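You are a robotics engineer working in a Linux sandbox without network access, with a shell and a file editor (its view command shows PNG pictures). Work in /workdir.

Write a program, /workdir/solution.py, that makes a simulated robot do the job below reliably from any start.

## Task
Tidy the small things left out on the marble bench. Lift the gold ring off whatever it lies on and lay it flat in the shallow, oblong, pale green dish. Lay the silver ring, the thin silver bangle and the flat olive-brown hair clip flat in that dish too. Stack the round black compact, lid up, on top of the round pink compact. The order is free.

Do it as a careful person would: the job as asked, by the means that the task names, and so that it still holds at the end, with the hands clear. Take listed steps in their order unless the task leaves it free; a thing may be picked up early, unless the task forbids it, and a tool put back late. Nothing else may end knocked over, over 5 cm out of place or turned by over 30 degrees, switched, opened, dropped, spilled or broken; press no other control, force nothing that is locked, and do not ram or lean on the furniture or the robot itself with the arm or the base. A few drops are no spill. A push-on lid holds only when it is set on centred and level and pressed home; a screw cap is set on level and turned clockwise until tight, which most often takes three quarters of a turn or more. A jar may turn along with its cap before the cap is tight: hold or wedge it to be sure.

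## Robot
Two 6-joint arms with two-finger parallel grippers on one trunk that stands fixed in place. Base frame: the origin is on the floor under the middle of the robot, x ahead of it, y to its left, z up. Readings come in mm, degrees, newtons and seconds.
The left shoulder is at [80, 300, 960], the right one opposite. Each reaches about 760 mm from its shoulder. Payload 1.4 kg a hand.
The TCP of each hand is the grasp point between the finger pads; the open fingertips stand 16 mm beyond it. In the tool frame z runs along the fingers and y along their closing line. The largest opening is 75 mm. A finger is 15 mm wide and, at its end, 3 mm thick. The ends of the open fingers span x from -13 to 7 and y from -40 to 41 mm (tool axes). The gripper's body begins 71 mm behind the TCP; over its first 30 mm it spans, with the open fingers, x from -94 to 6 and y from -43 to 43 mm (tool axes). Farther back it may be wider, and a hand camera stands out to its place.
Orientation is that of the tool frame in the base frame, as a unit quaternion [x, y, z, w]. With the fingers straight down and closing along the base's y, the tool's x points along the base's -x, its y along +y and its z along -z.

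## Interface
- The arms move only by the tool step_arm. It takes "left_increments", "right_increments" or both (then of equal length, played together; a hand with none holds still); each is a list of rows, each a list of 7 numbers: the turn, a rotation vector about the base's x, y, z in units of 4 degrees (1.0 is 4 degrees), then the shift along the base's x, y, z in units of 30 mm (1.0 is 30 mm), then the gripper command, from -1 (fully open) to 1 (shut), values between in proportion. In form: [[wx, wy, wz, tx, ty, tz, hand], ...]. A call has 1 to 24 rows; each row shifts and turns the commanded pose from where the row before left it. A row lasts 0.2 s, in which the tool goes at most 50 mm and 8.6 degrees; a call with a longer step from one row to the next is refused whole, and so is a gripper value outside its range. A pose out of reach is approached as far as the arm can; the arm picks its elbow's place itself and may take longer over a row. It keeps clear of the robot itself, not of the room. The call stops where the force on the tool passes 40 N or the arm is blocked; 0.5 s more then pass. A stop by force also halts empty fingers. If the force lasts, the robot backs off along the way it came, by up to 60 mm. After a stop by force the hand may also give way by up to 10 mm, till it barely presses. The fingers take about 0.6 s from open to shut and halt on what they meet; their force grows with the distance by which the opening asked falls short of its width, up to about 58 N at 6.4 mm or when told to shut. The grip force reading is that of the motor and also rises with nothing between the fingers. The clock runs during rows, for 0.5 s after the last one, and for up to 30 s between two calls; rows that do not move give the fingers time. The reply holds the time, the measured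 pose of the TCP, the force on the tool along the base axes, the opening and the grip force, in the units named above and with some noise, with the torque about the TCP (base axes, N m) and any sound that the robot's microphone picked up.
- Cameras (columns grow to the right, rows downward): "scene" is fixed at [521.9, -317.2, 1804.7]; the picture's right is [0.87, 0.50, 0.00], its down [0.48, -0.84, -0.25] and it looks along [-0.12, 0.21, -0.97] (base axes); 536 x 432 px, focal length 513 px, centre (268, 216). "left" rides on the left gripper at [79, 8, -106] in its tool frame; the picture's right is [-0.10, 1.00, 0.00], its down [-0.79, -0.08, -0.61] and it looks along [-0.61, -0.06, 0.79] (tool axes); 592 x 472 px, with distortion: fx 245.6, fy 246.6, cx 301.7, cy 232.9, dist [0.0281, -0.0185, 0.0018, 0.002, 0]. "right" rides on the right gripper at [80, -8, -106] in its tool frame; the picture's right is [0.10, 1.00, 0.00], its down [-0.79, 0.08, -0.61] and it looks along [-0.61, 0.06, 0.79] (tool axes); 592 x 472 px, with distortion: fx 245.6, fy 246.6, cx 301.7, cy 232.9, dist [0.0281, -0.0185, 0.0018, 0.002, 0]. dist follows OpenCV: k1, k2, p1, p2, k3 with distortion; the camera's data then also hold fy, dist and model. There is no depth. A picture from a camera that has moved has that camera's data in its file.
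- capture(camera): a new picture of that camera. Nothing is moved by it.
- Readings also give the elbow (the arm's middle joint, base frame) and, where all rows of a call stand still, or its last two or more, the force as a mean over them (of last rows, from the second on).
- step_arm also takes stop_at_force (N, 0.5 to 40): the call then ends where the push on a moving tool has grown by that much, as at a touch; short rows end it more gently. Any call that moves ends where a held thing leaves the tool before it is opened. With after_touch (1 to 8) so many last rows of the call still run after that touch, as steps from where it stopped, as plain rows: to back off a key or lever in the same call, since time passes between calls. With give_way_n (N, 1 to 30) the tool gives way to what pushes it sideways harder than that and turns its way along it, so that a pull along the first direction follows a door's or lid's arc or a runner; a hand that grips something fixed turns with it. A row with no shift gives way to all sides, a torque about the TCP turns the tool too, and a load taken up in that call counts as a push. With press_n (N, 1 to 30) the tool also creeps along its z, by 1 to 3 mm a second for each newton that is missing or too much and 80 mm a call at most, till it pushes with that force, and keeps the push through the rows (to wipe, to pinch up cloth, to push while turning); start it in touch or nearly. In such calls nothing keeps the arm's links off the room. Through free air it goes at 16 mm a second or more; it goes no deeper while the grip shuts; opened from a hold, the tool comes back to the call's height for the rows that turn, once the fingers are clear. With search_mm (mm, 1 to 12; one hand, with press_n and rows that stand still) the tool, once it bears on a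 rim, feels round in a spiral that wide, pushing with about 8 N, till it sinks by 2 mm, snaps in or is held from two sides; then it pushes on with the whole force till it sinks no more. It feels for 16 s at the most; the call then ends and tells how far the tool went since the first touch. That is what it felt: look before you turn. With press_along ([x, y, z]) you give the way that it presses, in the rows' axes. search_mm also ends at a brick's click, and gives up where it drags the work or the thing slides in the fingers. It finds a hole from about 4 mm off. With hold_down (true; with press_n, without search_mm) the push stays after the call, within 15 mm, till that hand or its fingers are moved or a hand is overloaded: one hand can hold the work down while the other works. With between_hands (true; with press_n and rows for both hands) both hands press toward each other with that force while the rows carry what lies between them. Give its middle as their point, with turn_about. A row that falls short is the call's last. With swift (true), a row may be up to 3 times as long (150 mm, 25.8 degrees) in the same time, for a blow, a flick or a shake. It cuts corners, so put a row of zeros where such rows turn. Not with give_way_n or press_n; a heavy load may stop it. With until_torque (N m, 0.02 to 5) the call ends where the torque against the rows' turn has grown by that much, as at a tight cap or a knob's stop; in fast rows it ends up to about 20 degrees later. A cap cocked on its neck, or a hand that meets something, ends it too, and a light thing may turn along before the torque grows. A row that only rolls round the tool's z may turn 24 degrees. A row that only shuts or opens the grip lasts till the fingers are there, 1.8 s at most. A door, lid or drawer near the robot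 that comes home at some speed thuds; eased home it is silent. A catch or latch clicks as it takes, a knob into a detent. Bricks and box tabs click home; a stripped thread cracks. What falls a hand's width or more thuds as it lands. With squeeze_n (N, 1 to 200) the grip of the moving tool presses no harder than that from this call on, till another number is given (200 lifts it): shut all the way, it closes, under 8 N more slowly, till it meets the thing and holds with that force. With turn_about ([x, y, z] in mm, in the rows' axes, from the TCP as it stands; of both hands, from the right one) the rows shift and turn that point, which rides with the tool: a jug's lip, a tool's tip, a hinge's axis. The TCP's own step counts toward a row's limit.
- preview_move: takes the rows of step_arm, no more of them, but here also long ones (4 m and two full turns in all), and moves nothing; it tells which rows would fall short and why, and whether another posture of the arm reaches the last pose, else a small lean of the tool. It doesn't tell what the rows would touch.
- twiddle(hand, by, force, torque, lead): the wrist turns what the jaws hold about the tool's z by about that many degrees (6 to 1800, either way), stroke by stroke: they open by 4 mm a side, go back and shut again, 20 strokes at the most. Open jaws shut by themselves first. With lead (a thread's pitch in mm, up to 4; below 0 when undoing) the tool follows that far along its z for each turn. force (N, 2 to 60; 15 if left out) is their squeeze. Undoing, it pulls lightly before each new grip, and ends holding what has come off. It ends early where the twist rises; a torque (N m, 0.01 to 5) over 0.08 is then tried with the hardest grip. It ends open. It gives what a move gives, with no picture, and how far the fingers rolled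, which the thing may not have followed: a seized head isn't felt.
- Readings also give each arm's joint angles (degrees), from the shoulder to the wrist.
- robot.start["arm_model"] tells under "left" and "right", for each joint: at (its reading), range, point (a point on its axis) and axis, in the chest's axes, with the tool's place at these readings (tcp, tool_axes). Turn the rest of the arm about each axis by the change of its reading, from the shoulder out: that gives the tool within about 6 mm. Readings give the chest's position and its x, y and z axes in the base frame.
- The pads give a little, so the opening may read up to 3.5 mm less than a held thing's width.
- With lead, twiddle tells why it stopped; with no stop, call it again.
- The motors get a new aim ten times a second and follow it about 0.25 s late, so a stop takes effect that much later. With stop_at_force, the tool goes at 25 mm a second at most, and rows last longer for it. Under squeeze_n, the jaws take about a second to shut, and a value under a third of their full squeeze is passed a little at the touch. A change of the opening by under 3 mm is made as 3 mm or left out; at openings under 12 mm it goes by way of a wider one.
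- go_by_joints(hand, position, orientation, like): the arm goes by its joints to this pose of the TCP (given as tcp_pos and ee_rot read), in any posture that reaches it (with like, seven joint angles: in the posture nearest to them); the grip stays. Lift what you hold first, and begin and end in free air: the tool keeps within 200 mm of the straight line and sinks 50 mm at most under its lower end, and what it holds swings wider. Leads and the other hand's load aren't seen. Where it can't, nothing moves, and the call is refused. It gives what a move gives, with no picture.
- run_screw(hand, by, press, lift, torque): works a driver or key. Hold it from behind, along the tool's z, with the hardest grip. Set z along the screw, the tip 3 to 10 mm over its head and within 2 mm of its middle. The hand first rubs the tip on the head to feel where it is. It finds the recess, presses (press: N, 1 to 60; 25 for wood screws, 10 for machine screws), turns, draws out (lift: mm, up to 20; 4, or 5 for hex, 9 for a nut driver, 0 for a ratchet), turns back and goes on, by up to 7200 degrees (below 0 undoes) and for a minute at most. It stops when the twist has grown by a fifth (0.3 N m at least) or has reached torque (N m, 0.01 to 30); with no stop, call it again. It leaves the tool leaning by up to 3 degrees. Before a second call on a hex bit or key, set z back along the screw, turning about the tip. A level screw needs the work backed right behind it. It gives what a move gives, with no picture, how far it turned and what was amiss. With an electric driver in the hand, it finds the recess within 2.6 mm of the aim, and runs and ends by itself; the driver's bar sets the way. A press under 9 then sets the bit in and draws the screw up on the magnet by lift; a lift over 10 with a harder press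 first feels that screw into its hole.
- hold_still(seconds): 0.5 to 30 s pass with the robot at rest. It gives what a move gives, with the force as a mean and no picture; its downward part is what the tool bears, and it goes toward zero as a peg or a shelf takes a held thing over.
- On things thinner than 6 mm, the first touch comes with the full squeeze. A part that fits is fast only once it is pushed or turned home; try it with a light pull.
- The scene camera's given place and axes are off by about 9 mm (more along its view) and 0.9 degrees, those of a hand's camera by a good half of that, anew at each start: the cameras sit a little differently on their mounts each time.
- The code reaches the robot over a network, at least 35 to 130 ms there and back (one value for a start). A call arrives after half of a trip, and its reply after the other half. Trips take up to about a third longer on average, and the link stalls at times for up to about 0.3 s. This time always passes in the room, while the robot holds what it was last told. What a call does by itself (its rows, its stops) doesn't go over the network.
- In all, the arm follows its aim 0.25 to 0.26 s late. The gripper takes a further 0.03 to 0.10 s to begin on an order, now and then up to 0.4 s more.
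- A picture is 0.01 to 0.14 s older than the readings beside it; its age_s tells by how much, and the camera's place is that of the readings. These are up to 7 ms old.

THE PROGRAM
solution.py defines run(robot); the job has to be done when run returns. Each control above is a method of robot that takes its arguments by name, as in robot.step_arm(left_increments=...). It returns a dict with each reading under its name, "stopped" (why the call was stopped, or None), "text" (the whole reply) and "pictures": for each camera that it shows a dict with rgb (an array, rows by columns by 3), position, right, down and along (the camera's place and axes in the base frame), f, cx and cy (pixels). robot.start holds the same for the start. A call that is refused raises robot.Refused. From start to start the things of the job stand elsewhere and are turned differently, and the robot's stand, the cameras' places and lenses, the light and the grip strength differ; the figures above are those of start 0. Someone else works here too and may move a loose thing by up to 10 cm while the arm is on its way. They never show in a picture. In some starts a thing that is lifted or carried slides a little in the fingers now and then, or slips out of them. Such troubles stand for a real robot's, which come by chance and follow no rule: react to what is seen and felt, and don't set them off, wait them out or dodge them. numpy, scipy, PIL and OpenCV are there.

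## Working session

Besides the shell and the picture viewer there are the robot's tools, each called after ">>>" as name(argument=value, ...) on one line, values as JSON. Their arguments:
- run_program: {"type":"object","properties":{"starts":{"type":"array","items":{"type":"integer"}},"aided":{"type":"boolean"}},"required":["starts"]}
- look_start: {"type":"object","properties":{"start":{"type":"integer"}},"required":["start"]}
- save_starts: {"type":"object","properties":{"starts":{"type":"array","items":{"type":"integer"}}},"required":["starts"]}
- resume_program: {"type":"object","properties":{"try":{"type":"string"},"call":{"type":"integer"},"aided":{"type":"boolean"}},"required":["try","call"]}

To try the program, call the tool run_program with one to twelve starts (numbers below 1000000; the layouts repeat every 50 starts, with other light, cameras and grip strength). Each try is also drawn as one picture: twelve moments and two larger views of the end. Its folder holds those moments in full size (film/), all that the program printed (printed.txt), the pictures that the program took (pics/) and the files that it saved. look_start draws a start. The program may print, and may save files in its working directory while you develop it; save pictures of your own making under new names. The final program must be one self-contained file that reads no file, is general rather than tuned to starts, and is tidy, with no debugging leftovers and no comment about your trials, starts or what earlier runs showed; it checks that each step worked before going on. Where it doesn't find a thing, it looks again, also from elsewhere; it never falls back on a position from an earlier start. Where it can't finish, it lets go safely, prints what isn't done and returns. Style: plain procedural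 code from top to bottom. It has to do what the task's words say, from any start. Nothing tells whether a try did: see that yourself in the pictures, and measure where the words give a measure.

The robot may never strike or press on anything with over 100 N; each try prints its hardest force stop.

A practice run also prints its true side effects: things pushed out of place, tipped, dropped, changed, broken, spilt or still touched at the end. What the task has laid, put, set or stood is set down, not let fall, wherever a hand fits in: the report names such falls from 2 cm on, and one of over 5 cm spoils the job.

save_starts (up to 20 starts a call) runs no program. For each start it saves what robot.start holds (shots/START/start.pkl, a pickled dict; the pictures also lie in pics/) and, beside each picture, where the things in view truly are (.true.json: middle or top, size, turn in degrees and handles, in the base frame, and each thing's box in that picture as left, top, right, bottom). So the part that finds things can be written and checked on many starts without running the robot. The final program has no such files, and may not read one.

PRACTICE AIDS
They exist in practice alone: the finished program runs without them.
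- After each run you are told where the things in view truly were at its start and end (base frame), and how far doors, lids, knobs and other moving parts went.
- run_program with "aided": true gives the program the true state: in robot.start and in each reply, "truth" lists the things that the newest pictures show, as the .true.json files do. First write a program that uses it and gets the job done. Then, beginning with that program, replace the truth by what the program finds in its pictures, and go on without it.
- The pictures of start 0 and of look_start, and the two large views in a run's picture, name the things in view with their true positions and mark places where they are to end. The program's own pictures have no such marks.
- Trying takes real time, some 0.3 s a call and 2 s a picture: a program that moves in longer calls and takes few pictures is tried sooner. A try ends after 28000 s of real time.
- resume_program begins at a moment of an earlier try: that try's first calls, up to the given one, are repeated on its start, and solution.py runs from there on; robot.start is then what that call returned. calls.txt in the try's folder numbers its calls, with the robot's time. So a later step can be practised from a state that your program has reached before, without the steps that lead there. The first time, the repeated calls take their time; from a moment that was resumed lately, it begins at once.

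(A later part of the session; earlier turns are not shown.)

```bash
cd /workdir; sed -n 1,520p dev/core.py
```

```text
"""Tidy the marble bench: the rings, the bangle and the hair clip go into the green dish,
and the black compact goes onto the pink one.

The scene camera gives a map of the bench top. Each hand picture is matched to the marble's
veins on that map, which tells where the hand really is. All places are in the map's frame.
Lengths are in mm and angles in radians, unless a name or a comment says otherwise.
"""
from types import SimpleNamespace

import cv2
import numpy as np
from scipy.spatial.transform import Rotation

BENCH = 850.0           # height of the bench top
CELL = 1.5              # size of a map cell
FULL_OPENING = 75.0
CARRY = 34.0            # height over the bench at which things are carried
TRAVEL = 70.0           # height at which an empty hand travels
DISH_FLOOR = 4.0        # height of the dish's floor
DISH_ROOM = (65.0, 40.0)    # half sizes of the flat part of that floor
UP = np.array([0.0, 0.0, 1.0])
SIDES = {"left": 1, "right": -1}
JOBS = ("bangle", "clip", "silver", "gold", "black")

# half: half length and width; corner: corner radius; tall: height (at each end, for the clip);
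# side: corners of its side's profile, as inset and share of the height; wall: thickness, if it is hollow;
# mix: weights of lightness, redness and yellowness that make the thing stand out, by contrast.
COMPACT = dict(half=(35, 35), corner=35, tall=(18, 18), side=((1.3, 0), (0.5, 0.9), (2.8, 1)))
BAND = ((1.2, 0), (0.6, 0.45), (1.9, 1))
THINGS = {
    "dish": dict(label="green dish", half=(75, 50), corner=10, tall=(16, 16), side=((4, 0), (0.7, 0.5), (2, 1)),
                 wall=5, mix=(0, -1, 0), contrast=0.08),
    "pink": dict(COMPACT, label="pink compact", mix=(0, 1, 0), contrast=0.2),
    "black": dict(COMPACT, label="black compact", mix=(-1, 0, 0), contrast=0.5, squeeze=22),
    "clip": dict(label="hair clip", half=(30, 6.2), corner=3, tall=(2.5, 12.5), side=((0.8, 0), (0, 0.3), (2, 1)),
                 mix=(-0.35, 0, 1), contrast=0.22, squeeze=18),
    "bangle": dict(label="bangle", half=(33, 33), corner=33, tall=(9, 9), side=((-0.6, 0), (0.3, 0.5), (1.3, 1)),
                   wall=2.2, mix=(-1, 0, 0), contrast=0.12, squeeze=14),
    "gold": dict(label="gold ring", half=(11, 11), corner=11, tall=(6, 6), side=BAND,
                 mix=(-0.6, 0, 0.8), contrast=0.22, squeeze=18),
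    "silver": dict(label="silver ring", half=(11.5, 11.5), corner=11.5, tall=(7, 7), side=BAND,
                   mix=(-1, 0, 0), contrast=0.22, squeeze=18),
}

# How far friction keeps each joint behind its aim, and the turn over which that builds up.
PLAY = np.radians([0.12, 0.6, 0.3, 0.2, 0.1, 0.1])
PLAY_ONSET = np.radians(0.12)

# Bends of the elbow, and how far it may turn in a row at each without shaking the hand (degrees).
ELBOW_PACE = ((20, 34, 46, 64), (1.0, 1.5, 3.5, 12.0))

# Sections of a finger: distance behind its tip along the tool's z, width, thickness.
FINGER = ((0, 10, 2.5), (13, 18, 5), (27, 28, 8.5), (68, 78, 40))


# ---------------------------------------------------------------- geometry

def turn(vector):
    return Rotation.from_rotvec(vector).as_matrix()


def turn_of(matrix):
    return Rotation.from_matrix(matrix).as_rotvec()


def dot(a, b):
    return (a * b).sum(-1)


def length(vector):
    return np.linalg.norm(vector, axis=-1)


def unit(vector):
    return vector / (length(vector)[..., None] + 1e-9)


def level(angle):
    """The level unit vector with this heading."""
    return np.stack([np.cos(angle), np.sin(angle), np.zeros(np.shape(angle))], -1)


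def wrapped(angle):
    return (angle + np.pi) % (2 * np.pi) - np.pi


def tool_axes(heading, lean):
    """Axes of a tool that closes along a level line and leans out along its heading."""
    side = level(heading + np.pi / 2)
    along = level(heading) * np.sin(lean) - UP * np.cos(lean)
    return np.stack([np.cross(side, along), side, along], -1)


def combinations(*values):
    return np.stack(np.meshgrid(*values, indexing="ij"), -1).reshape(-1, len(values))


def in_frame_of(pose, points):
    """Level coordinates of points along and across a pose (x, y, z, yaw)."""
    x, y = points[..., 0] - pose[0], points[..., 1] - pose[1]
    c, s = np.cos(pose[3]), np.sin(pose[3])
    return c * x + s * y, c * y - s * x


def outside(name, pose, points):
    """How far points lie outside a thing's outline, seen from above; negative within."""
    thing = THINGS[name]
    u, v = in_frame_of(pose, points)
    u = np.abs(u) - thing["half"][0] + thing["corner"]
    v = np.abs(v) - thing["half"][1] + thing["corner"]
    return np.hypot(np.maximum(u, 0), np.maximum(v, 0)) + np.minimum(np.maximum(u, v), 0) - thing["corner"]


def gap_to(name, pose, points):
    """Level distance from points to a thing, which for a hollow one is to its wall."""
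    gap = outside(name, pose, points)
    wall = THINGS[name].get("wall")
    return gap if wall is None else np.maximum(gap, -gap - wall)


def is_round(name):
    return THINGS[name]["corner"] == THINGS[name]["half"][0]


def outline(name, poses):
    """Points round a thing's foot, their outward normals and its height there, for each pose."""
    thing = THINGS[name]
    (a, b), r = thing["half"], thing["corner"]
    if is_round(name):
        normals = level(np.linspace(0, 2 * np.pi, 20 if r < 20 else 36, endpoint=False))
        points = r * normals
    else:
        points, normals = [], []
        for quarter in range(4):
            out, on = level(quarter * np.pi / 2), level((quarter + 1) * np.pi / 2)
            far, wide = (a, b) if quarter % 2 == 0 else (b, a)
            count = max(2, round(10 * wide / a))
            for share in (2 * np.arange(count) + 1) / count - 1:
                points.append(out * far + on * share * (wide - r))
                normals.append(out)
            points.append(out * (far - r) + on * (wide - r) + unit(out + on) * r)
            normals.append(unit(out + on))
        points, normals = np.array(points), np.array(normals)
    spin = turn(poses[:, 3:] * UP).transpose(0, 2, 1)
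    return poses[:, None, :3] + points @ spin, normals @ spin, np.interp(points[:, 0], (-a, a), thing["tall"])


def finger_section(back, opening, side):
    """Corners of a finger's section, in the tool's axes from the middle between the tips."""
    wide, thick = (np.interp(back, *np.array(FINGER).T[[0, k]]) for k in (1, 2))
    return [(x, side * (opening / 2 + y), -back) for x in (0, -wide) for y in (0, thick)]


# ---------------------------------------------------------------- the arms

def describe_arm(start, hand):
    model, chest = start["arm_model"][hand], np.array(start["chest position"])
    point, roll = np.array(model["point"]) + chest, np.array(model["axis"][6])
    wrist = point[6] + roll * dot(point[5] - point[6], roll)
    tcp, axes = np.array(model["tcp"]) + chest, np.array(model["tool_axes"]).T
    read_tcp, read_axes = read_pose(start, hand)
    camera = view_of(start["pictures"][hand])
    arm = SimpleNamespace(
        name=hand, base=np.array([*point[0, :2], point[1, 2]]), offset=length(point[1, :2] - point[0, :2]),
        upper=length(point[3] - point[1]), fore=length(point[4] - point[3]), neck=length(wrist - point[4]),
        wrist=(wrist - tcp) @ axes, camera_place=(camera.place - read_tcp) @ read_axes,
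        camera_axes=read_axes.T @ camera.axes, aim=read_tcp, lead=np.zeros(6), opening=FULL_OPENING,
        sightings=[], errors=np.zeros(len(ERROR_SIZES)), parked=False, calibrated=False)
    arm.tips = np.array([5.0, 0.0, 16.0]) - arm.camera_place
    arm.flex_limit = posture(arm, tcp, axes).angles[3] + np.radians(model["range"][4][1] - model["at"][4])
    return arm


def read_pose(readings, hand):
    return np.array(readings[hand + "_tcp_pos"]), Rotation.from_quat(readings[hand + "_ee_rot"]).as_matrix()


def posture(arm, tcp, axes):
    """The joints' angles, axes and places and the reach to spare, for poses of the tool."""
    wrist, along = tcp + axes @ arm.wrist, axes[..., 2]
    out = unit((wrist - arm.base) * [1, 1, 0])
    side = np.cross(UP, out)
    neck = unit(along - side * dot(along, side)[..., None])
    shoulder, knuckle, across = arm.base + out * arm.offset, wrist - neck * arm.neck, np.cross(neck, side)
    spare = arm.upper + arm.fore - length(knuckle - shoulder)
    span = arm.upper + arm.fore - np.maximum(spare, 6)
    bend = np.arccos(np.clip((span ** 2 - arm.upper ** 2 - arm.fore ** 2) / (2 * arm.upper * arm.fore), -1, 1))
    rise = (np.arctan2((knuckle - shoulder)[..., 2], dot(knuckle - shoulder, out))
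            + np.arctan2(arm.fore * np.sin(bend), arm.upper + arm.fore * np.cos(bend)))
    elbow = shoulder + arm.upper * (out * np.cos(rise)[..., None] + UP * np.sin(rise)[..., None])
    angles = [np.arctan2(out[..., 1], out[..., 0]), rise, bend,
              rise - bend - np.arctan2(neck[..., 2], dot(neck, out)), np.arcsin(dot(along, side)),
              np.arctan2(dot(axes[..., 1], across), -dot(axes[..., 0], across))]
    return SimpleNamespace(
        angles=np.stack(angles, -1), spare=spare, out=out,
        joints=[(UP + 0 * out, arm.base), (side, shoulder), (side, elbow), (side, knuckle),
                (across, wrist), (along, wrist)],
        levers=[dot(wrist - shoulder, out) / 400, dot(wrist - elbow, out) / 250])


def poses_at(arm, angles):
    """The tool's places and axes at rows of joint angles."""
    swing, rise, bend, flex, yaw, roll = angles.T[..., None]
    out = level(swing[:, 0])
    side = np.cross(UP, out)
    upper, fore, neck = (out * np.cos(slope) + UP * np.sin(slope) for slope in (rise, rise - bend, rise - bend - flex))
    wrist = arm.base + arm.offset * out + arm.upper * upper + arm.fore * fore + arm.neck * neck
    along, across = neck * np.cos(yaw) + side * np.sin(yaw), np.cross(neck, side)
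    closing = np.cross(across, along) * np.cos(roll) + across * np.sin(roll)
    axes = np.stack([np.cross(closing, along), closing, along], -1)
    return wrist - axes @ arm.wrist, axes


def strain(arm, tcp, axes):
    """A cost for poses near the end of the arm's reach; infinite beyond it."""
    pose = posture(arm, tcp, axes)
    usable = (pose.spare > 8) & (pose.angles[..., 3] < arm.flex_limit - 0.05) & (np.abs(pose.angles[..., 5]) < 1.9)
    return np.where(usable, np.interp(pose.spare, (8, 13, 20, 30, 50), (24, 13, 6, 2, 0)), np.inf)


# Expected sizes of what sets the true hand apart from its readings: six joint offsets, two sags,
# the camera mount's shift and turn, and the map's shift, turn and scale.
ERROR_SIZES = np.array([0.035] * 6 + [0.012] * 2 + [6.0] * 3 + [0.01] * 3 + [20.0, 20.0, 0.017, 0.013])


def error_effects(arm, tcp, axes):
    """The shift and turn of the hand camera for a unit of each of those errors."""
    camera, pose = tcp + axes @ arm.camera_place, posture(arm, tcp, axes)
    none, from_middle = 0 * camera, camera - [500, 0, BENCH]
    effects = [(np.cross(axis, camera - point), axis) for axis, point in pose.joints]
    effects += [tuple(part * lever[..., None] for part in effects[k + 1]) for k, lever in enumerate(pose.levers)]
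    effects += [(axes[..., k], none) for k in range(3)] + [(none, axes[..., k]) for k in range(3)]
    effects += [(none + [1, 0, 0], none), (none + [0, 1, 0], none),
                (np.cross(UP, from_middle), none + UP), (from_middle, none)]
    return np.stack([np.concatenate(effect, -1) for effect in effects], -1)


def spread(shift, degrees):
    return np.diag([shift ** 2] * 3 + [np.radians(degrees) ** 2] * 3)


def fit_errors(arm, tcp, axes):
    """Fit the arm's errors to its sightings, trusting those near this pose most; give the covariance."""
    normal, weighted = np.diag(ERROR_SIZES ** -2.0), np.zeros(len(ERROR_SIZES))
    for seen in arm.sightings:
        away = length(seen.tcp - tcp) / 100 + length(turn_of(seen.axes @ axes.T)) / 0.5
        weight = seen.effects.T @ np.linalg.inv(seen.covariance + spread(0.3 + away, 0.1 + 0.2 * away))
        normal, weighted = normal + weight @ seen.effects, weighted + weight @ seen.error
    covariance = np.linalg.inv(normal)
    arm.errors = covariance @ weighted
    return covariance


def as_true(arm, tcp, axes):
    """Where the middle between the fingertips really is, and the true axes, at these readings."""
    error = error_effects(arm, tcp, axes) @ arm.errors
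    true_axes = turn(error[..., 3:]) @ axes
    return tcp + axes @ arm.camera_place + error[..., :3] + true_axes @ arm.tips * (1 + arm.errors[-1]), true_axes


def as_read(arm, tips, true_axes):
    """The readings at which the fingertips really have this pose."""
    tcp, axes = tips - true_axes @ (arm.camera_place + arm.tips), true_axes
    for _ in range(3):
        got, got_axes = as_true(arm, tcp, axes)
        tcp, axes = tcp + tips - got, true_axes @ np.swapaxes(got_axes, -1, -2) @ axes
    return tcp, axes


# ---------------------------------------------------------------- pictures

def blur(image, sigma):
    return cv2.GaussianBlur(image, (0, 0), sigma, borderType=cv2.BORDER_REPLICATE)


def disc(radius):
    return cv2.getStructuringElement(cv2.MORPH_ELLIPSE, (2 * radius + 1, 2 * radius + 1))


def view_of(picture):
    """A picture as lightness, redness and yellowness (all logarithmic), with its camera."""
    u, _, v = np.linalg.svd(np.array([picture["right"], picture["down"], picture["along"]], float).T)
    rgb = np.asarray(picture["rgb"], np.float32)
    red, green, blue = cv2.split(np.log(blur(rgb, 0.6) + 4))
    return SimpleNamespace(
        grey=rgb.mean(2), tones=np.dstack([(red + green + blue) / 3, red - green, (red + green) / 2 - blue]),
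        free=np.ones(rgb.shape[:2], np.float32), place=np.array(picture["position"], float), axes=u @ v,
        focal=np.array([picture["f"], picture.get("fy", picture["f"])], float),
        centre=np.array([picture["cx"], picture["cy"]]) - 0.5,
        lens=np.array(picture.get("dist", np.zeros(5)), float), close=False)


def pixels_of(view, local):
    """Pixels of points that are given in the camera's own axes."""
    depth = np.maximum(local[..., 2], 1e-3)
    x, y = np.clip(local[..., 0] / depth, -2, 2), np.clip(local[..., 1] / depth, -2, 2)
    k1, k2, p1, p2 = view.lens[:4]
    r2 = np.minimum(x * x + y * y, 3)
    gain = 1 + r2 * (k1 + r2 * k2)
    pixels = np.stack([x * gain + 2 * p1 * x * y + p2 * (r2 + 2 * x * x),
                       y * gain + 2 * p2 * x * y + p1 * (r2 + 2 * y * y)], -1) * view.focal + view.centre
    return np.where(local[..., 2:] > 1, pixels, -1000.0)


def project(view, points):
    return pixels_of(view, (points - view.place) @ view.axes)


def sample(image, pixels):
    """The image's values at any array of pixels; zero outside it."""
    count = pixels.size // 2
    rows = np.zeros((count // 512 + 1, 512, 2), np.float32)
    rows.reshape(-1, 2)[:count] = pixels.reshape(-1, 2)
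    values = cv2.remap(image, rows, None, cv2.INTER_LINEAR)
    return values.reshape(-1, *image.shape[2:])[:count].reshape(*pixels.shape[:-1], *image.shape[2:])


def balance(view, points):
    """Make the view's tones relative to the marble, which most of these points lie on."""
    pixels = project(view, points)
    tones = sample(view.tones, pixels)[sample(view.free, pixels) > 0.99]
    tones = tones[np.hypot(tones[:, 1] - 0.03, tones[:, 2] - 0.07) < 0.22]
    if len(tones) < 30:
        tones = view.tones[view.free > 0][::23]
    view.tones = view.tones - np.median(tones[tones[:, 0] > np.percentile(tones[:, 0], 80) - 0.3], 0)


def colours(tones):
    light, red, yellow = np.moveaxis(tones, -1, 0)
    return dict(
        marble=(np.abs(red) < 0.08) & (yellow > -0.09) & (yellow < 0.17) & (light > -0.65),
        shade=(np.abs(red) < 0.12) & (yellow > -0.09) & (yellow < 0.17) & (light > -1.05),
        dish=(red < -0.08) & (red > -0.4) & (yellow < 0.03) & (light > -1.4),
        pink=(red > 0.12) & (yellow < 0.2) & (light > -1.4),
        black=(light < -0.5) & (red > -0.2) & (red < 0.3) & (yellow < 0.1),
        clip=(yellow > 0.15) & (red > -0.2) & (red < 0.24) & (light < 0.05),
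        gold=(yellow > 0.1) & (red > -0.2),
        silver=(red < 0.12) & (red > -0.33) & (yellow < 0.12) & (yellow > -0.2) & (light > -1.8))


def mask_gripper(view, arm, opening):
    hidden = np.zeros(view.grey.shape, np.uint8)
    for side in (-1, 1):
        for near, far in zip(FINGER, FINGER[1:]):
            corners = finger_section(near[0], opening, side) + finger_section(far[0], opening, side)
            pixels = pixels_of(view, (arm.tips + corners) @ arm.camera_axes)
            cv2.fillConvexPoly(hidden, cv2.convexHull(pixels.round().astype(np.int32)), 1)
    hidden[int(pixels[:, 1].min() + 0.4 * np.ptp(pixels[:, 1])):] = 1
    view.free = 1 - cv2.dilate(hidden, disc(3 if arm.calibrated else 20)).astype(np.float32)


def measure_fingertips(arm, views, opening):
    """The vector from the camera to the middle between the open fingertips, or None.
    The brightest of several pictures is taken at each pixel, so the fingers stand out."""
    view = views[0]
    grey = np.max([blur(v.grey, 0.6) / np.percentile(v.grey[:260], 75) for v in views], 0)
    matrix = np.array([[view.focal[0], 0, view.centre[0]], [0, view.focal[1], view.centre[1]], [0, 0, 1]])
    rows, targets = [], []
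    for side in (-1, 1):
        offset = np.array([0, side * (opening / 2 + 1), 0])
        left, top = (pixels_of(view, (arm.tips + offset) @ arm.camera_axes) - [50, 55]).astype(int)
        box = cv2.resize(grey[top:top + 120, left:left + 100], None, fx=4, fy=4, interpolation=cv2.INTER_CUBIC)
        dark = box < (np.percentile(box, 4) + np.median(box[:160])) / 2
        _, labels = cv2.connectedComponents(cv2.morphologyEx(dark.astype(np.uint8), cv2.MORPH_OPEN, disc(3)))
        finger = labels == 1 + np.bincount(labels[-1], minlength=2)[1:].argmax()
        ys, xs = np.nonzero(finger)
        if len(ys) < 500 or ys.min() < 20:
            return None
        x, y = int(xs[ys < ys.min() + 6].mean()), ys.min()
        around = box[y - 16:y + 50, max(x - 24, 0):x + 24]
        edge = (np.percentile(around, 8) + np.median(around[:10])) / 2
        ys, xs = np.nonzero((cv2.dilate(finger.astype(np.uint8), disc(5)) > 0) & (box < edge))
        y = np.sort(ys)[8]
        tip = np.array([left, top]) + (np.array([xs[ys < y + 10].mean(), y]) + 0.5) / 4 - 0.5
        ray = arm.camera_axes @ unit(np.append(cv2.undistortPoints(tip[None, None], matrix, view.lens), 1))
        rows.append(np.eye(3) - np.outer(ray, ray))
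        targets.append(-rows[-1] @ offset)
    rows, targets = np.vstack(rows), np.concatenate(targets)
    tips = np.linalg.lstsq(rows, targets, rcond=None)[0]
    return tips if length(rows @ tips - targets) < 1.3 and length(tips - arm.tips) < 25 else None


# ---------------------------------------------------------------- the map, and matching to it

def make_map(view):
    """The scene picture laid onto the bench top, with the bare marble and the bench's front edge."""
    xs, ys = np.arange(220, 950, CELL), np.arange(-620, 620, CELL)
    points = combinations(xs, ys, [BENCH]).reshape(len(xs), len(ys), 3)
    balance(view, points[(points[..., 0] > 480) & (np.abs(points[..., 1]) < 400)][::5])
    pixels = project(view, points)
    shown = cv2.erode((sample(view.free, pixels) > 0.99).astype(np.uint8), disc(2)) > 0
    tones = sample(view.tones, pixels)
    smooth = blur(tones, 1.2)
    marble = (shown & colours(smooth)["marble"] & (smooth[..., 0] > -0.45)).astype(np.uint8)
    _, labels, sizes, _ = cv2.connectedComponentsWithStats(cv2.morphologyEx(marble, cv2.MORPH_OPEN, disc(4)))
    marble = labels == 1 + sizes[1:, 4].argmax()
    first = marble.argmax(0)
    columns = np.nonzero((first > 6) & shown[np.maximum(first - 6, 0), np.arange(len(ys))])[0]
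    edge = [0.0, np.median(xs[first[columns]])]
    for band in (20, 8, 4):
        near = columns[np.abs(xs[first[columns]] - np.polyval(edge, ys[columns])) < band]
        edge = np.polyfit(ys[near], xs[first[near]], 1)
    inward = points[..., 0] - np.polyval(edge, points[..., 1])
    return SimpleNamespace(
        points=points, light=tones[..., 0].copy(), edge=edge, occupied=shown & ~marble & (inward > 8),
        bare=cv2.erode((marble & (inward > 0)).astype(np.uint8), disc(3)).astype(np.float32))


def from_edge(chart, points):
    return points[..., 0] - np.polyval(chart.edge, points[..., 1])


def on_map(chart, layer, points):
    cells = ((points[..., :2] - chart.points[0, 0, :2]) / CELL)[..., ::-1]
    return sample(layer, np.clip(cells, 0, np.array(layer.shape[::-1]) - 1)).astype(float)


def map_window(chart, view, stride):
    """The part of the map that a hand camera sees well."""
    reach = np.clip(2.2 * (view.place[2] - BENCH) + 50, 170, 360)
    middle = view.place[:2] + unit(view.axes[:2, 2]) * reach * 0.45 - chart.points[0, 0, :2]
    low = np.clip((middle - reach) / CELL, 0, np.array(chart.bare.shape) - 30).astype(int)
    high = np.maximum((middle + reach) / CELL, low + 30).astype(int)
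    part = slice(low[0], high[0], stride), slice(low[1], high[1], stride)
    return chart.points[part], blur(chart.light, 0.45 * stride - 0.35)[part], chart.bare[part]


def veins(light, mask, fine, coarse):
    """Band-passed lightness within a mask."""
    sharp, broad = (blur(light * mask, sigma) / (blur(mask, sigma) + 1e-4) for sigma in (fine, coarse))
    return np.clip(sharp - broad, -0.1, 0.1) * mask


def laid_on_map(view, place, axes, points):
    """A hand picture's lightness, its bare marble and the length of its pixels, at map points."""
    offsets = points - place
    pixels = pixels_of(view, offsets @ axes)
    coarseness = dot(offsets, offsets) / max(place[2] - BENCH, 10) / view.focal[0]
    return sample(view.light, pixels), (sample(view.bare, pixels) > 0.99).astype(np.float32), coarseness


def rough_matches(chart, view):
    """The likeliest camera poses, from a coarse search round the view's own pose."""
    points, light, bare = map_window(chart, view, 3)
    size, margin = 3 * CELL, 13
    pattern = cv2.copyMakeBorder(veins(light, bare, 3.5 / size, 14 / size), *[margin] * 4, cv2.BORDER_CONSTANT)
    ray = unit(view.axes[:, 2] * [1, 1, 0]) * 0.9 - UP
    aim = view.place + ray * (view.place[2] - BENCH)
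    angles, matches = np.radians([-6, -3, 0, 3, 6]), []
    for *spin, higher in combinations(angles, angles, angles, [-14, 0, 14]):
        turned = turn(spin) @ ray
        place, axes = aim + turned * (view.place[2] + higher - BENCH) / turned[2], turn(spin) @ view.axes
        seen, mask, coarseness = laid_on_map(view, place, axes, points)
        mask = mask * (coarseness < 7)
        seen = veins(seen, mask, 3.5 / size, 14 / size)
        energy = (cv2.matchTemplate(pattern ** 2, mask, cv2.TM_CCORR) + 0.02) * ((seen ** 2).sum() + 0.02)
        fit = cv2.matchTemplate(pattern, seen, cv2.TM_CCORR) / np.sqrt(energy)
        shift = (np.array(np.unravel_index(fit.argmax(), fit.shape)) - margin) * size
        matches.append((fit.max(), place + [*shift, 0], axes))
    return [match[1:] for match in sorted(matches, key=lambda match: -match[0])[:3]]


def fine_match(chart, view, place, axes, prior):
    """Move the camera till its picture's veins lie on the map's: correlation, pose and information."""
    for stride, fine, coarse in ((3, 5.0, 20), (2, 3.0, 12), (1, 1.7, 8)):
        points, light, bare = map_window(chart, view, stride)
        size = stride * CELL
        for _ in range(6):
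            seen, mask, coarseness = laid_on_map(view, place, axes, points)
            mask = mask * bare * (coarseness < 5 * fine)
            inner = cv2.erode(mask, disc(1)) > 0
            if inner.sum() * size ** 2 < 1500:
                return 0.0, place, axes, None
            weight = 1 / (1 + (coarseness[inner] / (1.5 * fine)) ** 2)
            a, b = veins(seen, mask, 1.15 * fine / size, coarse / size), veins(light, mask, fine / size, coarse / size)
            a, b = (v / np.float32(np.sqrt(np.average(v[inner] ** 2, weights=weight)) + 1e-6) for v in (a, b))
            gx, gy = (slope[inner] for slope in np.gradient((a + b) / 2, size))
            offsets = points[inner] - place
            normal = np.stack([gx, gy, -(gx * offsets[:, 0] + gy * offsets[:, 1]) / offsets[:, 2]], 1)
            slopes = np.hstack([normal, np.cross(offsets, normal)])
            misfit = (blur((a - b) ** 2 * mask, 2 * fine / size) / (blur(mask, 2 * fine / size) + 1e-4))[inner]
            noise = np.median(misfit) + 1e-3
            trust = weight / (1 + misfit / (3 * noise)) ** 2 * size ** 2 / (8 * np.pi * fine ** 2 * noise)
            information = slopes.T * trust @ slopes
            moved = np.concatenate([place - view.place, turn_of(axes @ view.axes.T)])
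            step = 1.3 * np.linalg.solve(information + prior, slopes.T * trust @ (a - b)[inner] - prior @ moved)
            place, axes = place + step[:3], turn(step[3:]) @ axes
            if length(step[:3]) + 100 * length(step[3:]) < 0.06 * fine:
                break
    return np.average((a * b)[inner], weights=weight), place, axes, information


def look(world, arm):
    """Take a hand picture and match it to the map, which also sharpens the fit of the arm's errors."""
    world.read.update(world.robot.hold_still(seconds=0.5))
    view = view_of(world.robot.capture(camera=arm.name)["pictures"][arm.name])
    view.close = True
    read_place, read_axes = view.place, view.axes
    axes = read_axes @ arm.camera_axes.T
    tcp = read_place - axes @ arm.camera_place
    effects = error_effects(arm, tcp, axes)
    doubt = effects @ fit_errors(arm, tcp, axes) @ effects.T + spread(1.5, 0.4)
    expected = effects @ arm.errors
    view.place, view.axes = read_place + expected[:3], turn(expected[3:]) @ read_axes
    mask_gripper(view, arm, world.read[arm.name + "_gripper_width"])
    points, _, bare = map_window(world.chart, view, 3)
    balance(view, points[bare > 0])
    view.light = blur(view.tones[..., 0], 0.7)
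    marble = colours(np.dstack([view.light, blur(view.tones[..., 1:], 1.5)]))["marble"].astype(np.uint8)
    view.bare = cv2.erode(cv2.morphologyEx(marble, cv2.MORPH_CLOSE, disc(1)), disc(4)) * view.free

    def match(starts):
        return max((fine_match(world.chart, view, *start, np.linalg.inv(doubt)) for start in starts),
                   key=lambda result: result[0])

    fit, place, true_axes, information = match([(view.place, view.axes)]) if arm.sightings else (0, 0, 0, 0)
    if fit < 0.55 and view.place[2] > BENCH + 110:
        fit, place, true_axes, information = match(rough_matches(world.chart, view))
    if fit >= 0.55:
        error = np.concatenate([place - read_place, turn_of(true_axes @ read_axes.T)])
```

```bash
cd /workdir; sed -n 520,960p dev/core.py
```

```text
        error = np.concatenate([place - read_place, turn_of(true_axes @ read_axes.T)])
        if (error - expected) @ np.linalg.solve(doubt, error - expected) < 30:
            covariance = np.linalg.inv(information + np.linalg.inv(spread(50, 10)))
            arm.sightings.append(SimpleNamespace(tcp=tcp, axes=axes, effects=effects, error=error,
                                                 covariance=covariance))
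            fit_errors(arm, tcp, axes)
            error = effects @ arm.errors
            view.place, view.axes = read_place + error[:3], turn(error[3:]) @ read_axes
    return view


# ---------------------------------------------------------------- finding things

def support(world, name, points):
    """Height of what a thing with its middle at these points would lie on."""
    height = np.full(points.shape[:-1], BENCH)
    for under, top, margin in (("dish", DISH_FLOOR, -5), ("pink", 18, 0), ("black", 18, 0)):
        if under in world.at and name in JOBS and name != under and (under != "black" or is_ring(name)):
            pose = world.at[under]
            height = np.where(outside(under, pose, points) < margin, np.maximum(height, pose[2] + top), height)
    return height


def is_ring(name):
    return name in ("gold", "silver")


def silhouette(view, name, poses):
    """The points of a thing that make its outline in a view, with its normals, foot and heights."""
    foot, normals, tall = outline(name, poses)
    inset, share = np.array(THINGS[name]["side"], float).T
    to_camera = view.place - foot
    outmost = (inset * to_camera[..., 2:] + share * (tall * dot(normals, to_camera))[..., None]).argmin(-1)
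    return foot - normals * inset[outmost, None] + UP * (tall * share[outmost])[..., None], normals, foot, tall


def without(view, name, pose):
    """The view, leaving out what a solid thing at this pose covers."""
    pixels = project(view, silhouette(view, name, pose[None])[0][0])
    if pixels.min() < -900:
        return view
    covered = cv2.fillConvexPoly(np.zeros(view.free.shape, np.uint8), cv2.convexHull(pixels.astype(np.int32)), 1)
    return SimpleNamespace(**{**vars(view), "free": view.free * (1 - cv2.dilate(covered, disc(2)))})


def seen_well(view, points):
    """Which points are in the picture, and neither far off nor seen at a flat angle."""
    offsets = view.place - points
    near = length(offsets) < np.minimum(2.9 * offsets[..., 2], 380 if view.close else np.inf)
    return near & (sample(view.free, project(view, points)) > 0.99)


def edge_scores(view, name, poses, gap, softness=1.0):
    """How well a thing's outline fits the picture at each pose, from -1 to 1."""
    thing, scores = THINGS[name], []
    image = view.tones @ np.float32(thing["mix"])

    def step(inner, outer):
        return np.tanh((sample(image, inner) - sample(image, outer)) / (thing["contrast"] * softness))

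    for part in np.array_split(poses, 1 + len(poses) // 4000):
        rim, normals, foot, tall = silhouette(view, name, part)
        pixels = project(view, rim)
        along = project(view, rim + np.cross(UP, normals)) - pixels
        inward = unit(along[..., ::-1] * [1, -1]) * gap
        score = step(pixels + inward, pixels - inward)
        if name == "bangle":
            # Its wall shows as a dark band, which on the near side ends at a bright bevel.
            near_side = dot(normals, view.place - foot)[..., None] > 0
            bevel = UP * 5.8 - normals if view.close else UP * 9 - normals * 2.2
            hole = project(view, foot + np.where(near_side, bevel, -normals * 3))
            thin, middle = length(hole - pixels)[..., None] < 2 * gap, (hole + pixels) / 2
            outer = step(np.where(thin, middle, pixels + inward), pixels - inward)
            inner = step(np.where(thin, middle, hole - inward), hole + inward)
            score = 0.6 * np.minimum(outer, inner) + 0.2 * (outer + inner)
        elif is_ring(name) and not view.close:
            # From afar it is a dark circle with glints; edges that cross the circle count against it.
            band, across = project(view, foot - normals * 1.2 + UP * 3.3), inward[..., ::-1] * [1, -1]
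            outer, inner = step(band, band - 1.3 * inward), step(band, band + 1.8 * inward)
            score = (np.maximum(outer, -0.5 * outer) + 0.5 * np.abs(inner)
                     - 1.15 * np.abs(step(pixels + across, pixels - across)))
        elif name == "silver":
            mouth = project(view, foot - normals * 2.3 + UP * tall[:, None])
            score = (score + step(mouth + inward, mouth - inward)) / 2
        shown = sample(view.free, pixels - 2 * inward) * sample(view.free, pixels + inward) > 0.99
        scores.append((score * shown).sum(1) / np.maximum(shown.sum(1), 0.6 * shown.shape[1]))
    return np.concatenate(scores)


def refine(view, name, pose, reach):
    """The best-fitting pose within reach of this one, and its score."""
    for step in (reach / 4, reach / 12, reach / 36):
        shifts = np.arange(-4, 5) * step
        turns = [0] if is_round(name) else shifts[::2] / THINGS[name]["half"][0]
        poses = pose + combinations(shifts, shifts, [0], turns)
        pose = poses[edge_scores(view, name, poses, 1.6 if step > 1 else 1.2, 2.5).argmax()]
    return pose, edge_scores(view, name, pose[None], 1.8)[0]


def colour_share(view, pixels, kinds):
    """The share of these pixels that have one of these colours; hidden ones do not count."""
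    shown = sample(view.free, pixels) > 0.99
    found = colours(sample(view.tones, pixels[shown]))
    return np.any([found[kind] for kind in kinds], 0).mean() if shown.sum() > 3 else 1.0


def likeness(view, name, pose):
    """From 0 to 1: how much of what lies within the thing's outline has its colour."""
    rim = project(view, silhouette(view, name, pose[None])[0][0])
    parts = (0.96,) if name == "bangle" else (0.85, 0.6)
    body = np.vstack([rim.mean(0) + (rim - rim.mean(0)) * part for part in parts])
    share = colour_share(view, body, [name] if name != "bangle" else ["silver"])
    if name == "gold":
        share = 2 * share if view.close else max(2 * share, colour_share(view, body, ["pink"]))
    elif name == "clip":
        share = min(3 * share, colour_share(view, body, ["clip", "black"]))
    elif name == "dish":
        share *= 1.4
    return np.clip((share - 0.25) / 0.5, 0, 1)


def stands_free(world, view, name, pose):
    """From 0 to 1: how much of what lies round the thing's outline is a surface that it may lie on."""
    rim, normals, _, _ = silhouette(view, name, pose[None])
    around = np.vstack([rim[0] + normals[0] * 5, rim[0] + normals[0] * 11])
    around = around[from_edge(world.chart, around) > 5]
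    for other in set(JOBS) & set(world.at) - {name}:
        around = around[gap_to(other, world.at[other], around) > 6]
    share = colour_share(view, project(view, around), {"shade", "dish", "pink"} - {name})
    return np.clip((share - 0.55) / 0.35, 0, 1)


def roundness(view, name, pose):
    """From 0 to 1: how far the edges on a thing's outline run along it rather than across it."""
    rim, normals, _, _ = silhouette(view, name, pose[None])
    pixels = project(view, rim)
    along = unit(project(view, rim + np.cross(UP, normals)) - pixels) * 1.8
    over, beside = (np.abs(sample(view.tones, pixels + step) - sample(view.tones, pixels - step))[..., 0]
                    for step in (along[..., ::-1] * [1, -1], along))
    return (over / (over + beside + 0.03)).mean()


def sight_gap(world, view, others, spots):
    """How far the line of sight to each spot keeps from these other things."""
    gap = np.full(len(spots), 99.0)
    for other in set(others) & set(world.at):
        pose = world.at[other]
        taller = pose[2] + max(THINGS[other]["tall"]) - spots[:, 2:]
        for share in (0, 0.5, 1):
            points = spots + (view.place - spots) * share * taller / (view.place[2] - spots[:, 2:])
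            gap = np.where(taller[:, 0] > 1, np.minimum(gap, gap_to(other, pose, points)), gap)
    return gap


def best_fit(world, view, name, spots, turns, anywhere):
    """The pose at or near these spots and turns at which a thing fits the picture best, and its score."""
    others = set(THINGS) - {name}
    if is_ring(name) and not view.close:
        spots = spots[sight_gap(world, view, others, spots) > 9]
    elif is_ring(name) or name == "clip":
        spots = spots[sight_gap(world, view, others - {"dish", "bangle"}, spots) > (3 if anywhere else -3)]
    elif name == "bangle":
        spots = spots[sight_gap(world, view, ["black"], spots) > -15]
    best, best_score = None, 0.15
    if not len(spots):
        return best, best_score
    poses = np.vstack([np.c_[spots, np.full(len(spots), yaw)] for yaw in ([0.0] if is_round(name) else turns)])
    gap = max(1.5, 0.6 * search_step(name) * view.focal[0] / length(spots.mean(0) - view.place))
    scores = edge_scores(view, name, poses, gap)

    def trust(pose):
        share = likeness(view, name, pose) * (stands_free(world, view, name, pose) if anywhere else 1)
        if is_ring(name) and view.close:
            wanted = np.interp(sight_gap(world, view, others, pose[None, :3])[0], (6, 12), (0.66, 0.52))
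            share *= np.clip(1 + (roundness(view, name, pose) - wanted + 0.08 * (not anywhere)) / 0.08, 0, 1)
        return share

    for _ in range(3 if not anywhere else 40 if is_ring(name) else 8):
        if scores.max() < 0.5 * best_score:
            break
        pose = poses[scores.argmax()]
        scores[length(poses[:, :2] - pose[:2]) < max(THINGS[name]["half"][1], 10)] = -1
        for flip in () if likeness(view, name, pose) < 0.2 else (0, np.pi) if name == "clip" else (0,):
            fitted, score = refine(view, name, pose + [0, 0, 0, flip], 4.0)
            score *= trust(fitted)
            if score > best_score:
                best, best_score = fitted, score
    return best, best_score


def search_step(name):
    return 2.0 if name in JOBS[:4] else 3.0


def likely_spots(world, view, name):
    """The places in a view that are within reach and where a thing may lie, by the colours there."""
    step = search_step(name)
    spots = combinations(np.arange(250, 830, step), np.arange(-600, 600, step), [BENCH])
    from_arm = np.hypot(spots[:, 0] - 60, np.abs(spots[:, 1]) - 300)
    spots = spots[(from_edge(world.chart, spots) > 5) & (from_arm < 720) & seen_well(view, spots)]
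    spots[:, 2] = support(world, name, spots)
    pixels = project(view, spots + UP * np.mean(THINGS[name]["tall"]) * 0.7)
    likely = sample(cv2.erode(view.free, disc(10), borderValue=0), pixels) > 0.5
    if name in ("dish", "pink", "black", "clip"):
        own = colours(view.tones)[name].astype(np.float32)
        likely &= sample(blur(own, 1.5 if name == "clip" else 7), pixels) > (0.3 if name in ("dish", "clip") else 0.6)
    if name in world.confirmed or name not in ("dish", "pink", "black"):
        likely &= on_map(world.chart, world.chart.bulk, spots) < 0.5
    for other, place in world.mistaken:
        likely &= (length(spots[:, :2] - place) > 12) | (other != name or view.close)
    return spots[likely]


def find(world, view, name, near=None, reach=12.0):
    """The pose of a thing in a view, near a given pose or anywhere on the bench, or None."""
    if name in ("pink", "dish") and "black" in world.at:
        view = without(view, "black", world.at["black"])
    if near is None:
        spots, turns = likely_spots(world, view, name), np.radians(np.arange(0, 180, 9))
    else:
        shifts = np.arange(-reach, reach + 0.1, search_step(name))
        spots, turns = near[:3] + combinations(shifts, shifts, [0]), near[3] + np.radians(np.arange(-18, 19, 6))
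        spots[:, 2] = support(world, name, spots)
    pose, score = best_fit(world, view, name, spots, turns, near is None)
    if score < (0.25 if name == "bangle" else 0.4) * (1.6 if view.close and near is None else 1):
        return None
    if view.close:
        world.confirmed.add(name)
    return pose


def spot(world, view, name, reach=12.0):
    """Look for a thing near where it was last seen, and note where it is. True if it is there."""
    pose = find(world, view, name, world.at[name], reach)
    if pose is not None:
        world.at[name] = pose
    return pose is not None


def forget(world, name):
    """Give up the place of a thing. A place that only the scene picture gave is not believed again."""
    if name in world.at:
        world.last_seen[name] = world.at.pop(name)
        if name not in world.confirmed:
            world.mistaken.append((name, world.last_seen[name][:2]))


def review(world, view, names):
    """Check these things in a view. One that is not in its place is sought all over the view."""
    for name in [name for name in THINGS if name in names]:
        if name in world.at:
            if seen_well(view, outline(name, world.at[name][None])[0]).mean() < 0.6 or spot(world, view, name):
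                continue
            forget(world, name)
        pose = find(world, view, name)
        if pose is not None:
            world.at[name] = pose
            mark_clutter(world)


def mark_clutter(world):
    """Map the things on the bench that are none of the job's: the room up to them, and the bulky ones."""
    chart = world.chart
    for name, pose in world.at.items():
        chart.occupied &= outside(name, pose, chart.points) > 14
    clutter = cv2.morphologyEx(chart.occupied.astype(np.uint8), cv2.MORPH_OPEN, disc(4))
    chart.room = cv2.distanceTransform(1 - clutter, cv2.DIST_L2, 5) * np.float32(CELL)
    chart.bulk = cv2.dilate(cv2.morphologyEx(clutter, cv2.MORPH_OPEN, disc(11)), disc(6)).astype(np.float32)


def missing(world):
    return [name for name in THINGS if name not in world.at]


# ---------------------------------------------------------------- moving

def send(world, arm, shifts, spins, **options):
    """Play these steps of the arm's aim. False if they were cut short."""
    grip = np.full(len(shifts), 1 - 2 * arm.opening / FULL_OPENING)
    arm.parked = False
    for rows in np.array_split(np.c_[np.degrees(spins) / 4, shifts / 30, grip], 1 + (len(grip) - 1) // 24):
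        reply = world.robot.step_arm(**{arm.name + "_increments": rows.tolist()}, **options)
        world.read.update(reply)
        if reply["stopped"] or "out of reach" in reply["text"]:
            arm.aim, arm.lead = read_pose(world.read, arm.name)[0], np.zeros(6)
            return False
    arm.aim = arm.aim + shifts.sum(0)
    return True


def set_opening(world, arm, opening, **options):
    arm.opening = float(np.clip(opening, 0, FULL_OPENING))
    send(world, arm, np.zeros((1, 3)), np.zeros((1, 3)), **options)


def drive(world, arm, tcp, axes, step):
    """Bring the readings to this pose along a straight line, easing in and out. Each joint's aim
    leads it by its play, and a nearly straight elbow sets a slower pace. False if cut short."""
    start, start_axes = read_pose(world.read, arm.name)
    shift, spin = tcp - start, turn_of(axes @ start_axes.T)

    def angles_at(shares):
        return posture(arm, start + shares[:, None] * shift, turn(shares[:, None] * spin) @ start_axes).angles

    marks = np.linspace(0, 1, 61)
    bends = np.degrees(angles_at(marks)[:, 2])
    even = max(length(shift) / step, length(spin) / 0.1, 0.1) / 60
    rows = np.r_[0, np.cumsum(np.maximum(even, np.abs(np.diff(bends)) / np.interp(bends[1:], *ELBOW_PACE)))]
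    count = int(np.ceil(rows[-1]))
    eased = np.r_[0, np.cumsum(np.convolve(np.ones(count), np.ones(min(count + 1, 3))))]
    shares = np.interp(eased / eased[-1], rows / rows[-1], marks)
    angles, leads = angles_at(shares), [arm.lead]
    for change in np.diff(angles, axis=0):
        leads.append(np.clip(leads[-1] + PLAY * change / PLAY_ONSET, -PLAY, PLAY))
    aims, aim_axes = poses_at(arm, angles + leads)
    pressed = arm.aim - aims[0]
    aims -= shares[:, None] * (pressed - np.clip(pressed, -12, 12))
    arm.lead = leads[-1]
    return send(world, arm, np.diff(aims, axis=0), turn_of(aim_axes[1:] @ aim_axes[:-1].transpose(0, 2, 1)))


def hand_now(world, arm):
    return as_true(arm, *read_pose(world.read, arm.name))


def go(world, arm, tips, axes, step=3.0, spare=0.0):
    """Move the fingertips there, or short of there by what it takes to keep some reach to spare."""
    tcp, read_axes = as_read(arm, tips, axes)
    pose = posture(arm, tcp, read_axes)
    return drive(world, arm, tcp - pose.out * 1.1 * max(0.0, spare - pose.spare), read_axes, step)


def line_up(world, arm, tips, axes, tolerance):
    """Steer till the fingertips are within a tolerance along the closing line, and near otherwise."""
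    for _ in range(5):
        miss = tips - hand_now(world, arm)[0]
        if abs(dot(miss, axes[:, 1])) < tolerance and length(miss[:2]) < 3 and -7 < miss[2] < 3:
            return
        go(world, arm, tips, axes)


def touch_down(world, arm, tips, axes, feel):
    """Lower the hand onto tips, or till it rests lightly on something. If it is to feel for the surface,
    it goes on below tips till it does. Gives by how much it stays above."""
    height, pressed = hand_now(world, arm)[0][2], 0.0
    for _ in range(14):
        above = height - tips[2]
        step = np.clip(0.55 * above, 3.5 if feel else min(above, 4), 9)
        if (above < 1 and not feel) or not go(world, arm, np.array([*tips[:2], height - step]), axes):
            break
        sunk = height - hand_now(world, arm)[0][2]
        height, pressed = height - sunk, pressed + step - sunk if sunk < 0.5 * step else 0.0
        if pressed > (2.5 if above - sunk < 2.5 else 5 if above - sunk < 5 else 10):
            send(world, arm, UP[None] * min(pressed, 12), np.zeros((1, 3)))
            break
    return hand_now(world, arm)[0][2] - tips[2]


def rise(world, arm, height):
    """Lift the fingertips to a height over the bench: straight up till they are clear, then also inward."""
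    for level_height, step, spare in ((min(height, CARRY + 18), 7.0, 0.0), (height, 15.0, 30.0)):
        tips, axes = hand_now(world, arm)
        if tips[2] < BENCH + level_height - 6:
            go(world, arm, np.array([*tips[:2], BENCH + level_height]), axes, step, spare)


def park(world, arm):
    """Swing the arm out to its side, where it hides nothing from the scene camera."""
    if not arm.parked:
        rise(world, arm, 90)
        heading = SIDES[arm.name] * 1.0
        arm.opening = FULL_OPENING
        tcp = np.array([*(arm.base + 230 * level(heading))[:2], BENCH + 150])
        arm.parked = drive(world, arm, tcp, tool_axes(heading, 0.35), 28.0)


def heading_to(arm, points):
    return np.arctan2(points[..., 1] - arm.base[1], points[..., 0] - arm.base[0])


def route(world, arm, start, end, keep_off=()):
    """Points along a way between two places, bent toward the robot where other things stand close by."""
    inward = -level(heading_to(arm, (start + end) / 2))
    shares = np.linspace(0, 1, 21)
    bulges = np.arange(0, 0.3 * length(end - start) + 1, 15.0)
    ways = start + shares[:, None] * (end - start) + bulges[:, None, None] * (1 - np.abs(2 * shares - 1))[:, None] * inward
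    costs = np.maximum(0, 65 - on_map(world.chart, world.chart.room, ways)) + 3 * np.maximum(0, 30 - from_edge(world.chart, ways))
    for name in set(keep_off) & set(world.at):
        costs += 0.5 * np.maximum(0, 35 - outside(name, world.at[name], ways))
    return ways[(costs.mean(1) + 0.03 * bulges).argmin()]


def follow(world, arm, way, axes, step, spare=0.0):
    """Move the fingertips along a way, turning the hand to these axes meanwhile. False if cut short."""
    start_axes = hand_now(world, arm)[1]
    legs = [(way[-1], axes)]
    if length(way[10] - (way[0] + way[-1]) / 2) > 1 or (spare == 0 and length(way[-1] - way[0]) > 120):
        legs.insert(0, (way[10], turn(turn_of(axes @ start_axes.T) / 2) @ start_axes))
    for tips, leg_axes in legs:
        fit_errors(arm, *as_read(arm, tips, leg_axes))
        if not go(world, arm, tips, leg_axes, step, spare):
            return False
    return True


def hover(world, arm, place, heading, lean, up):
    """Bring the empty hand to a height above a place, standing back the more the higher that is."""
    for other in world.arms.values():
        if other is not arm:
            park(world, other)
    tips = place + UP * up - level(heading_to(arm, place)) * 0.35 * (up - 24)
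    rise(world, arm, TRAVEL)
    way = route(world, arm, hand_now(world, arm)[0], tips)
    follow(world, arm, np.linspace(way[0], tips, 21) if arm.parked else way, tool_axes(heading, lean), 28.0, 30.0)


def look_at(world, arm, point, up):
    """Take a hand picture of a place on the bench from a height."""
    point = np.array([*point[:2], BENCH])
    arm.opening = FULL_OPENING
    lean = np.interp(length((point - arm.base)[:2]), (480, 660), (0.3, 0.6))
    hover(world, arm, point, heading_to(arm, point), lean, up)
    return look(world, arm)


def look_over(world, point, up):
    """Take a picture of a place with the hand that is best placed for it."""
    usable = [arm for arm in world.arms.values() if arm.calibrated]
    return look_at(world, min(usable, key=lambda arm: length(point[:2] - arm.base[:2]) + 60 * arm.parked), point, up)


# ---------------------------------------------------------------- getting to know the bench

def survey(world):
    """With both arms out of the way, seek the missing things in the scene picture.
    The first such picture also makes the map."""
    for arm in world.arms.values():
        park(world, arm)
    view = view_of(world.robot.capture(camera="scene")["pictures"]["scene"])
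    if world.chart is None:
        world.chart = make_map(view)
```

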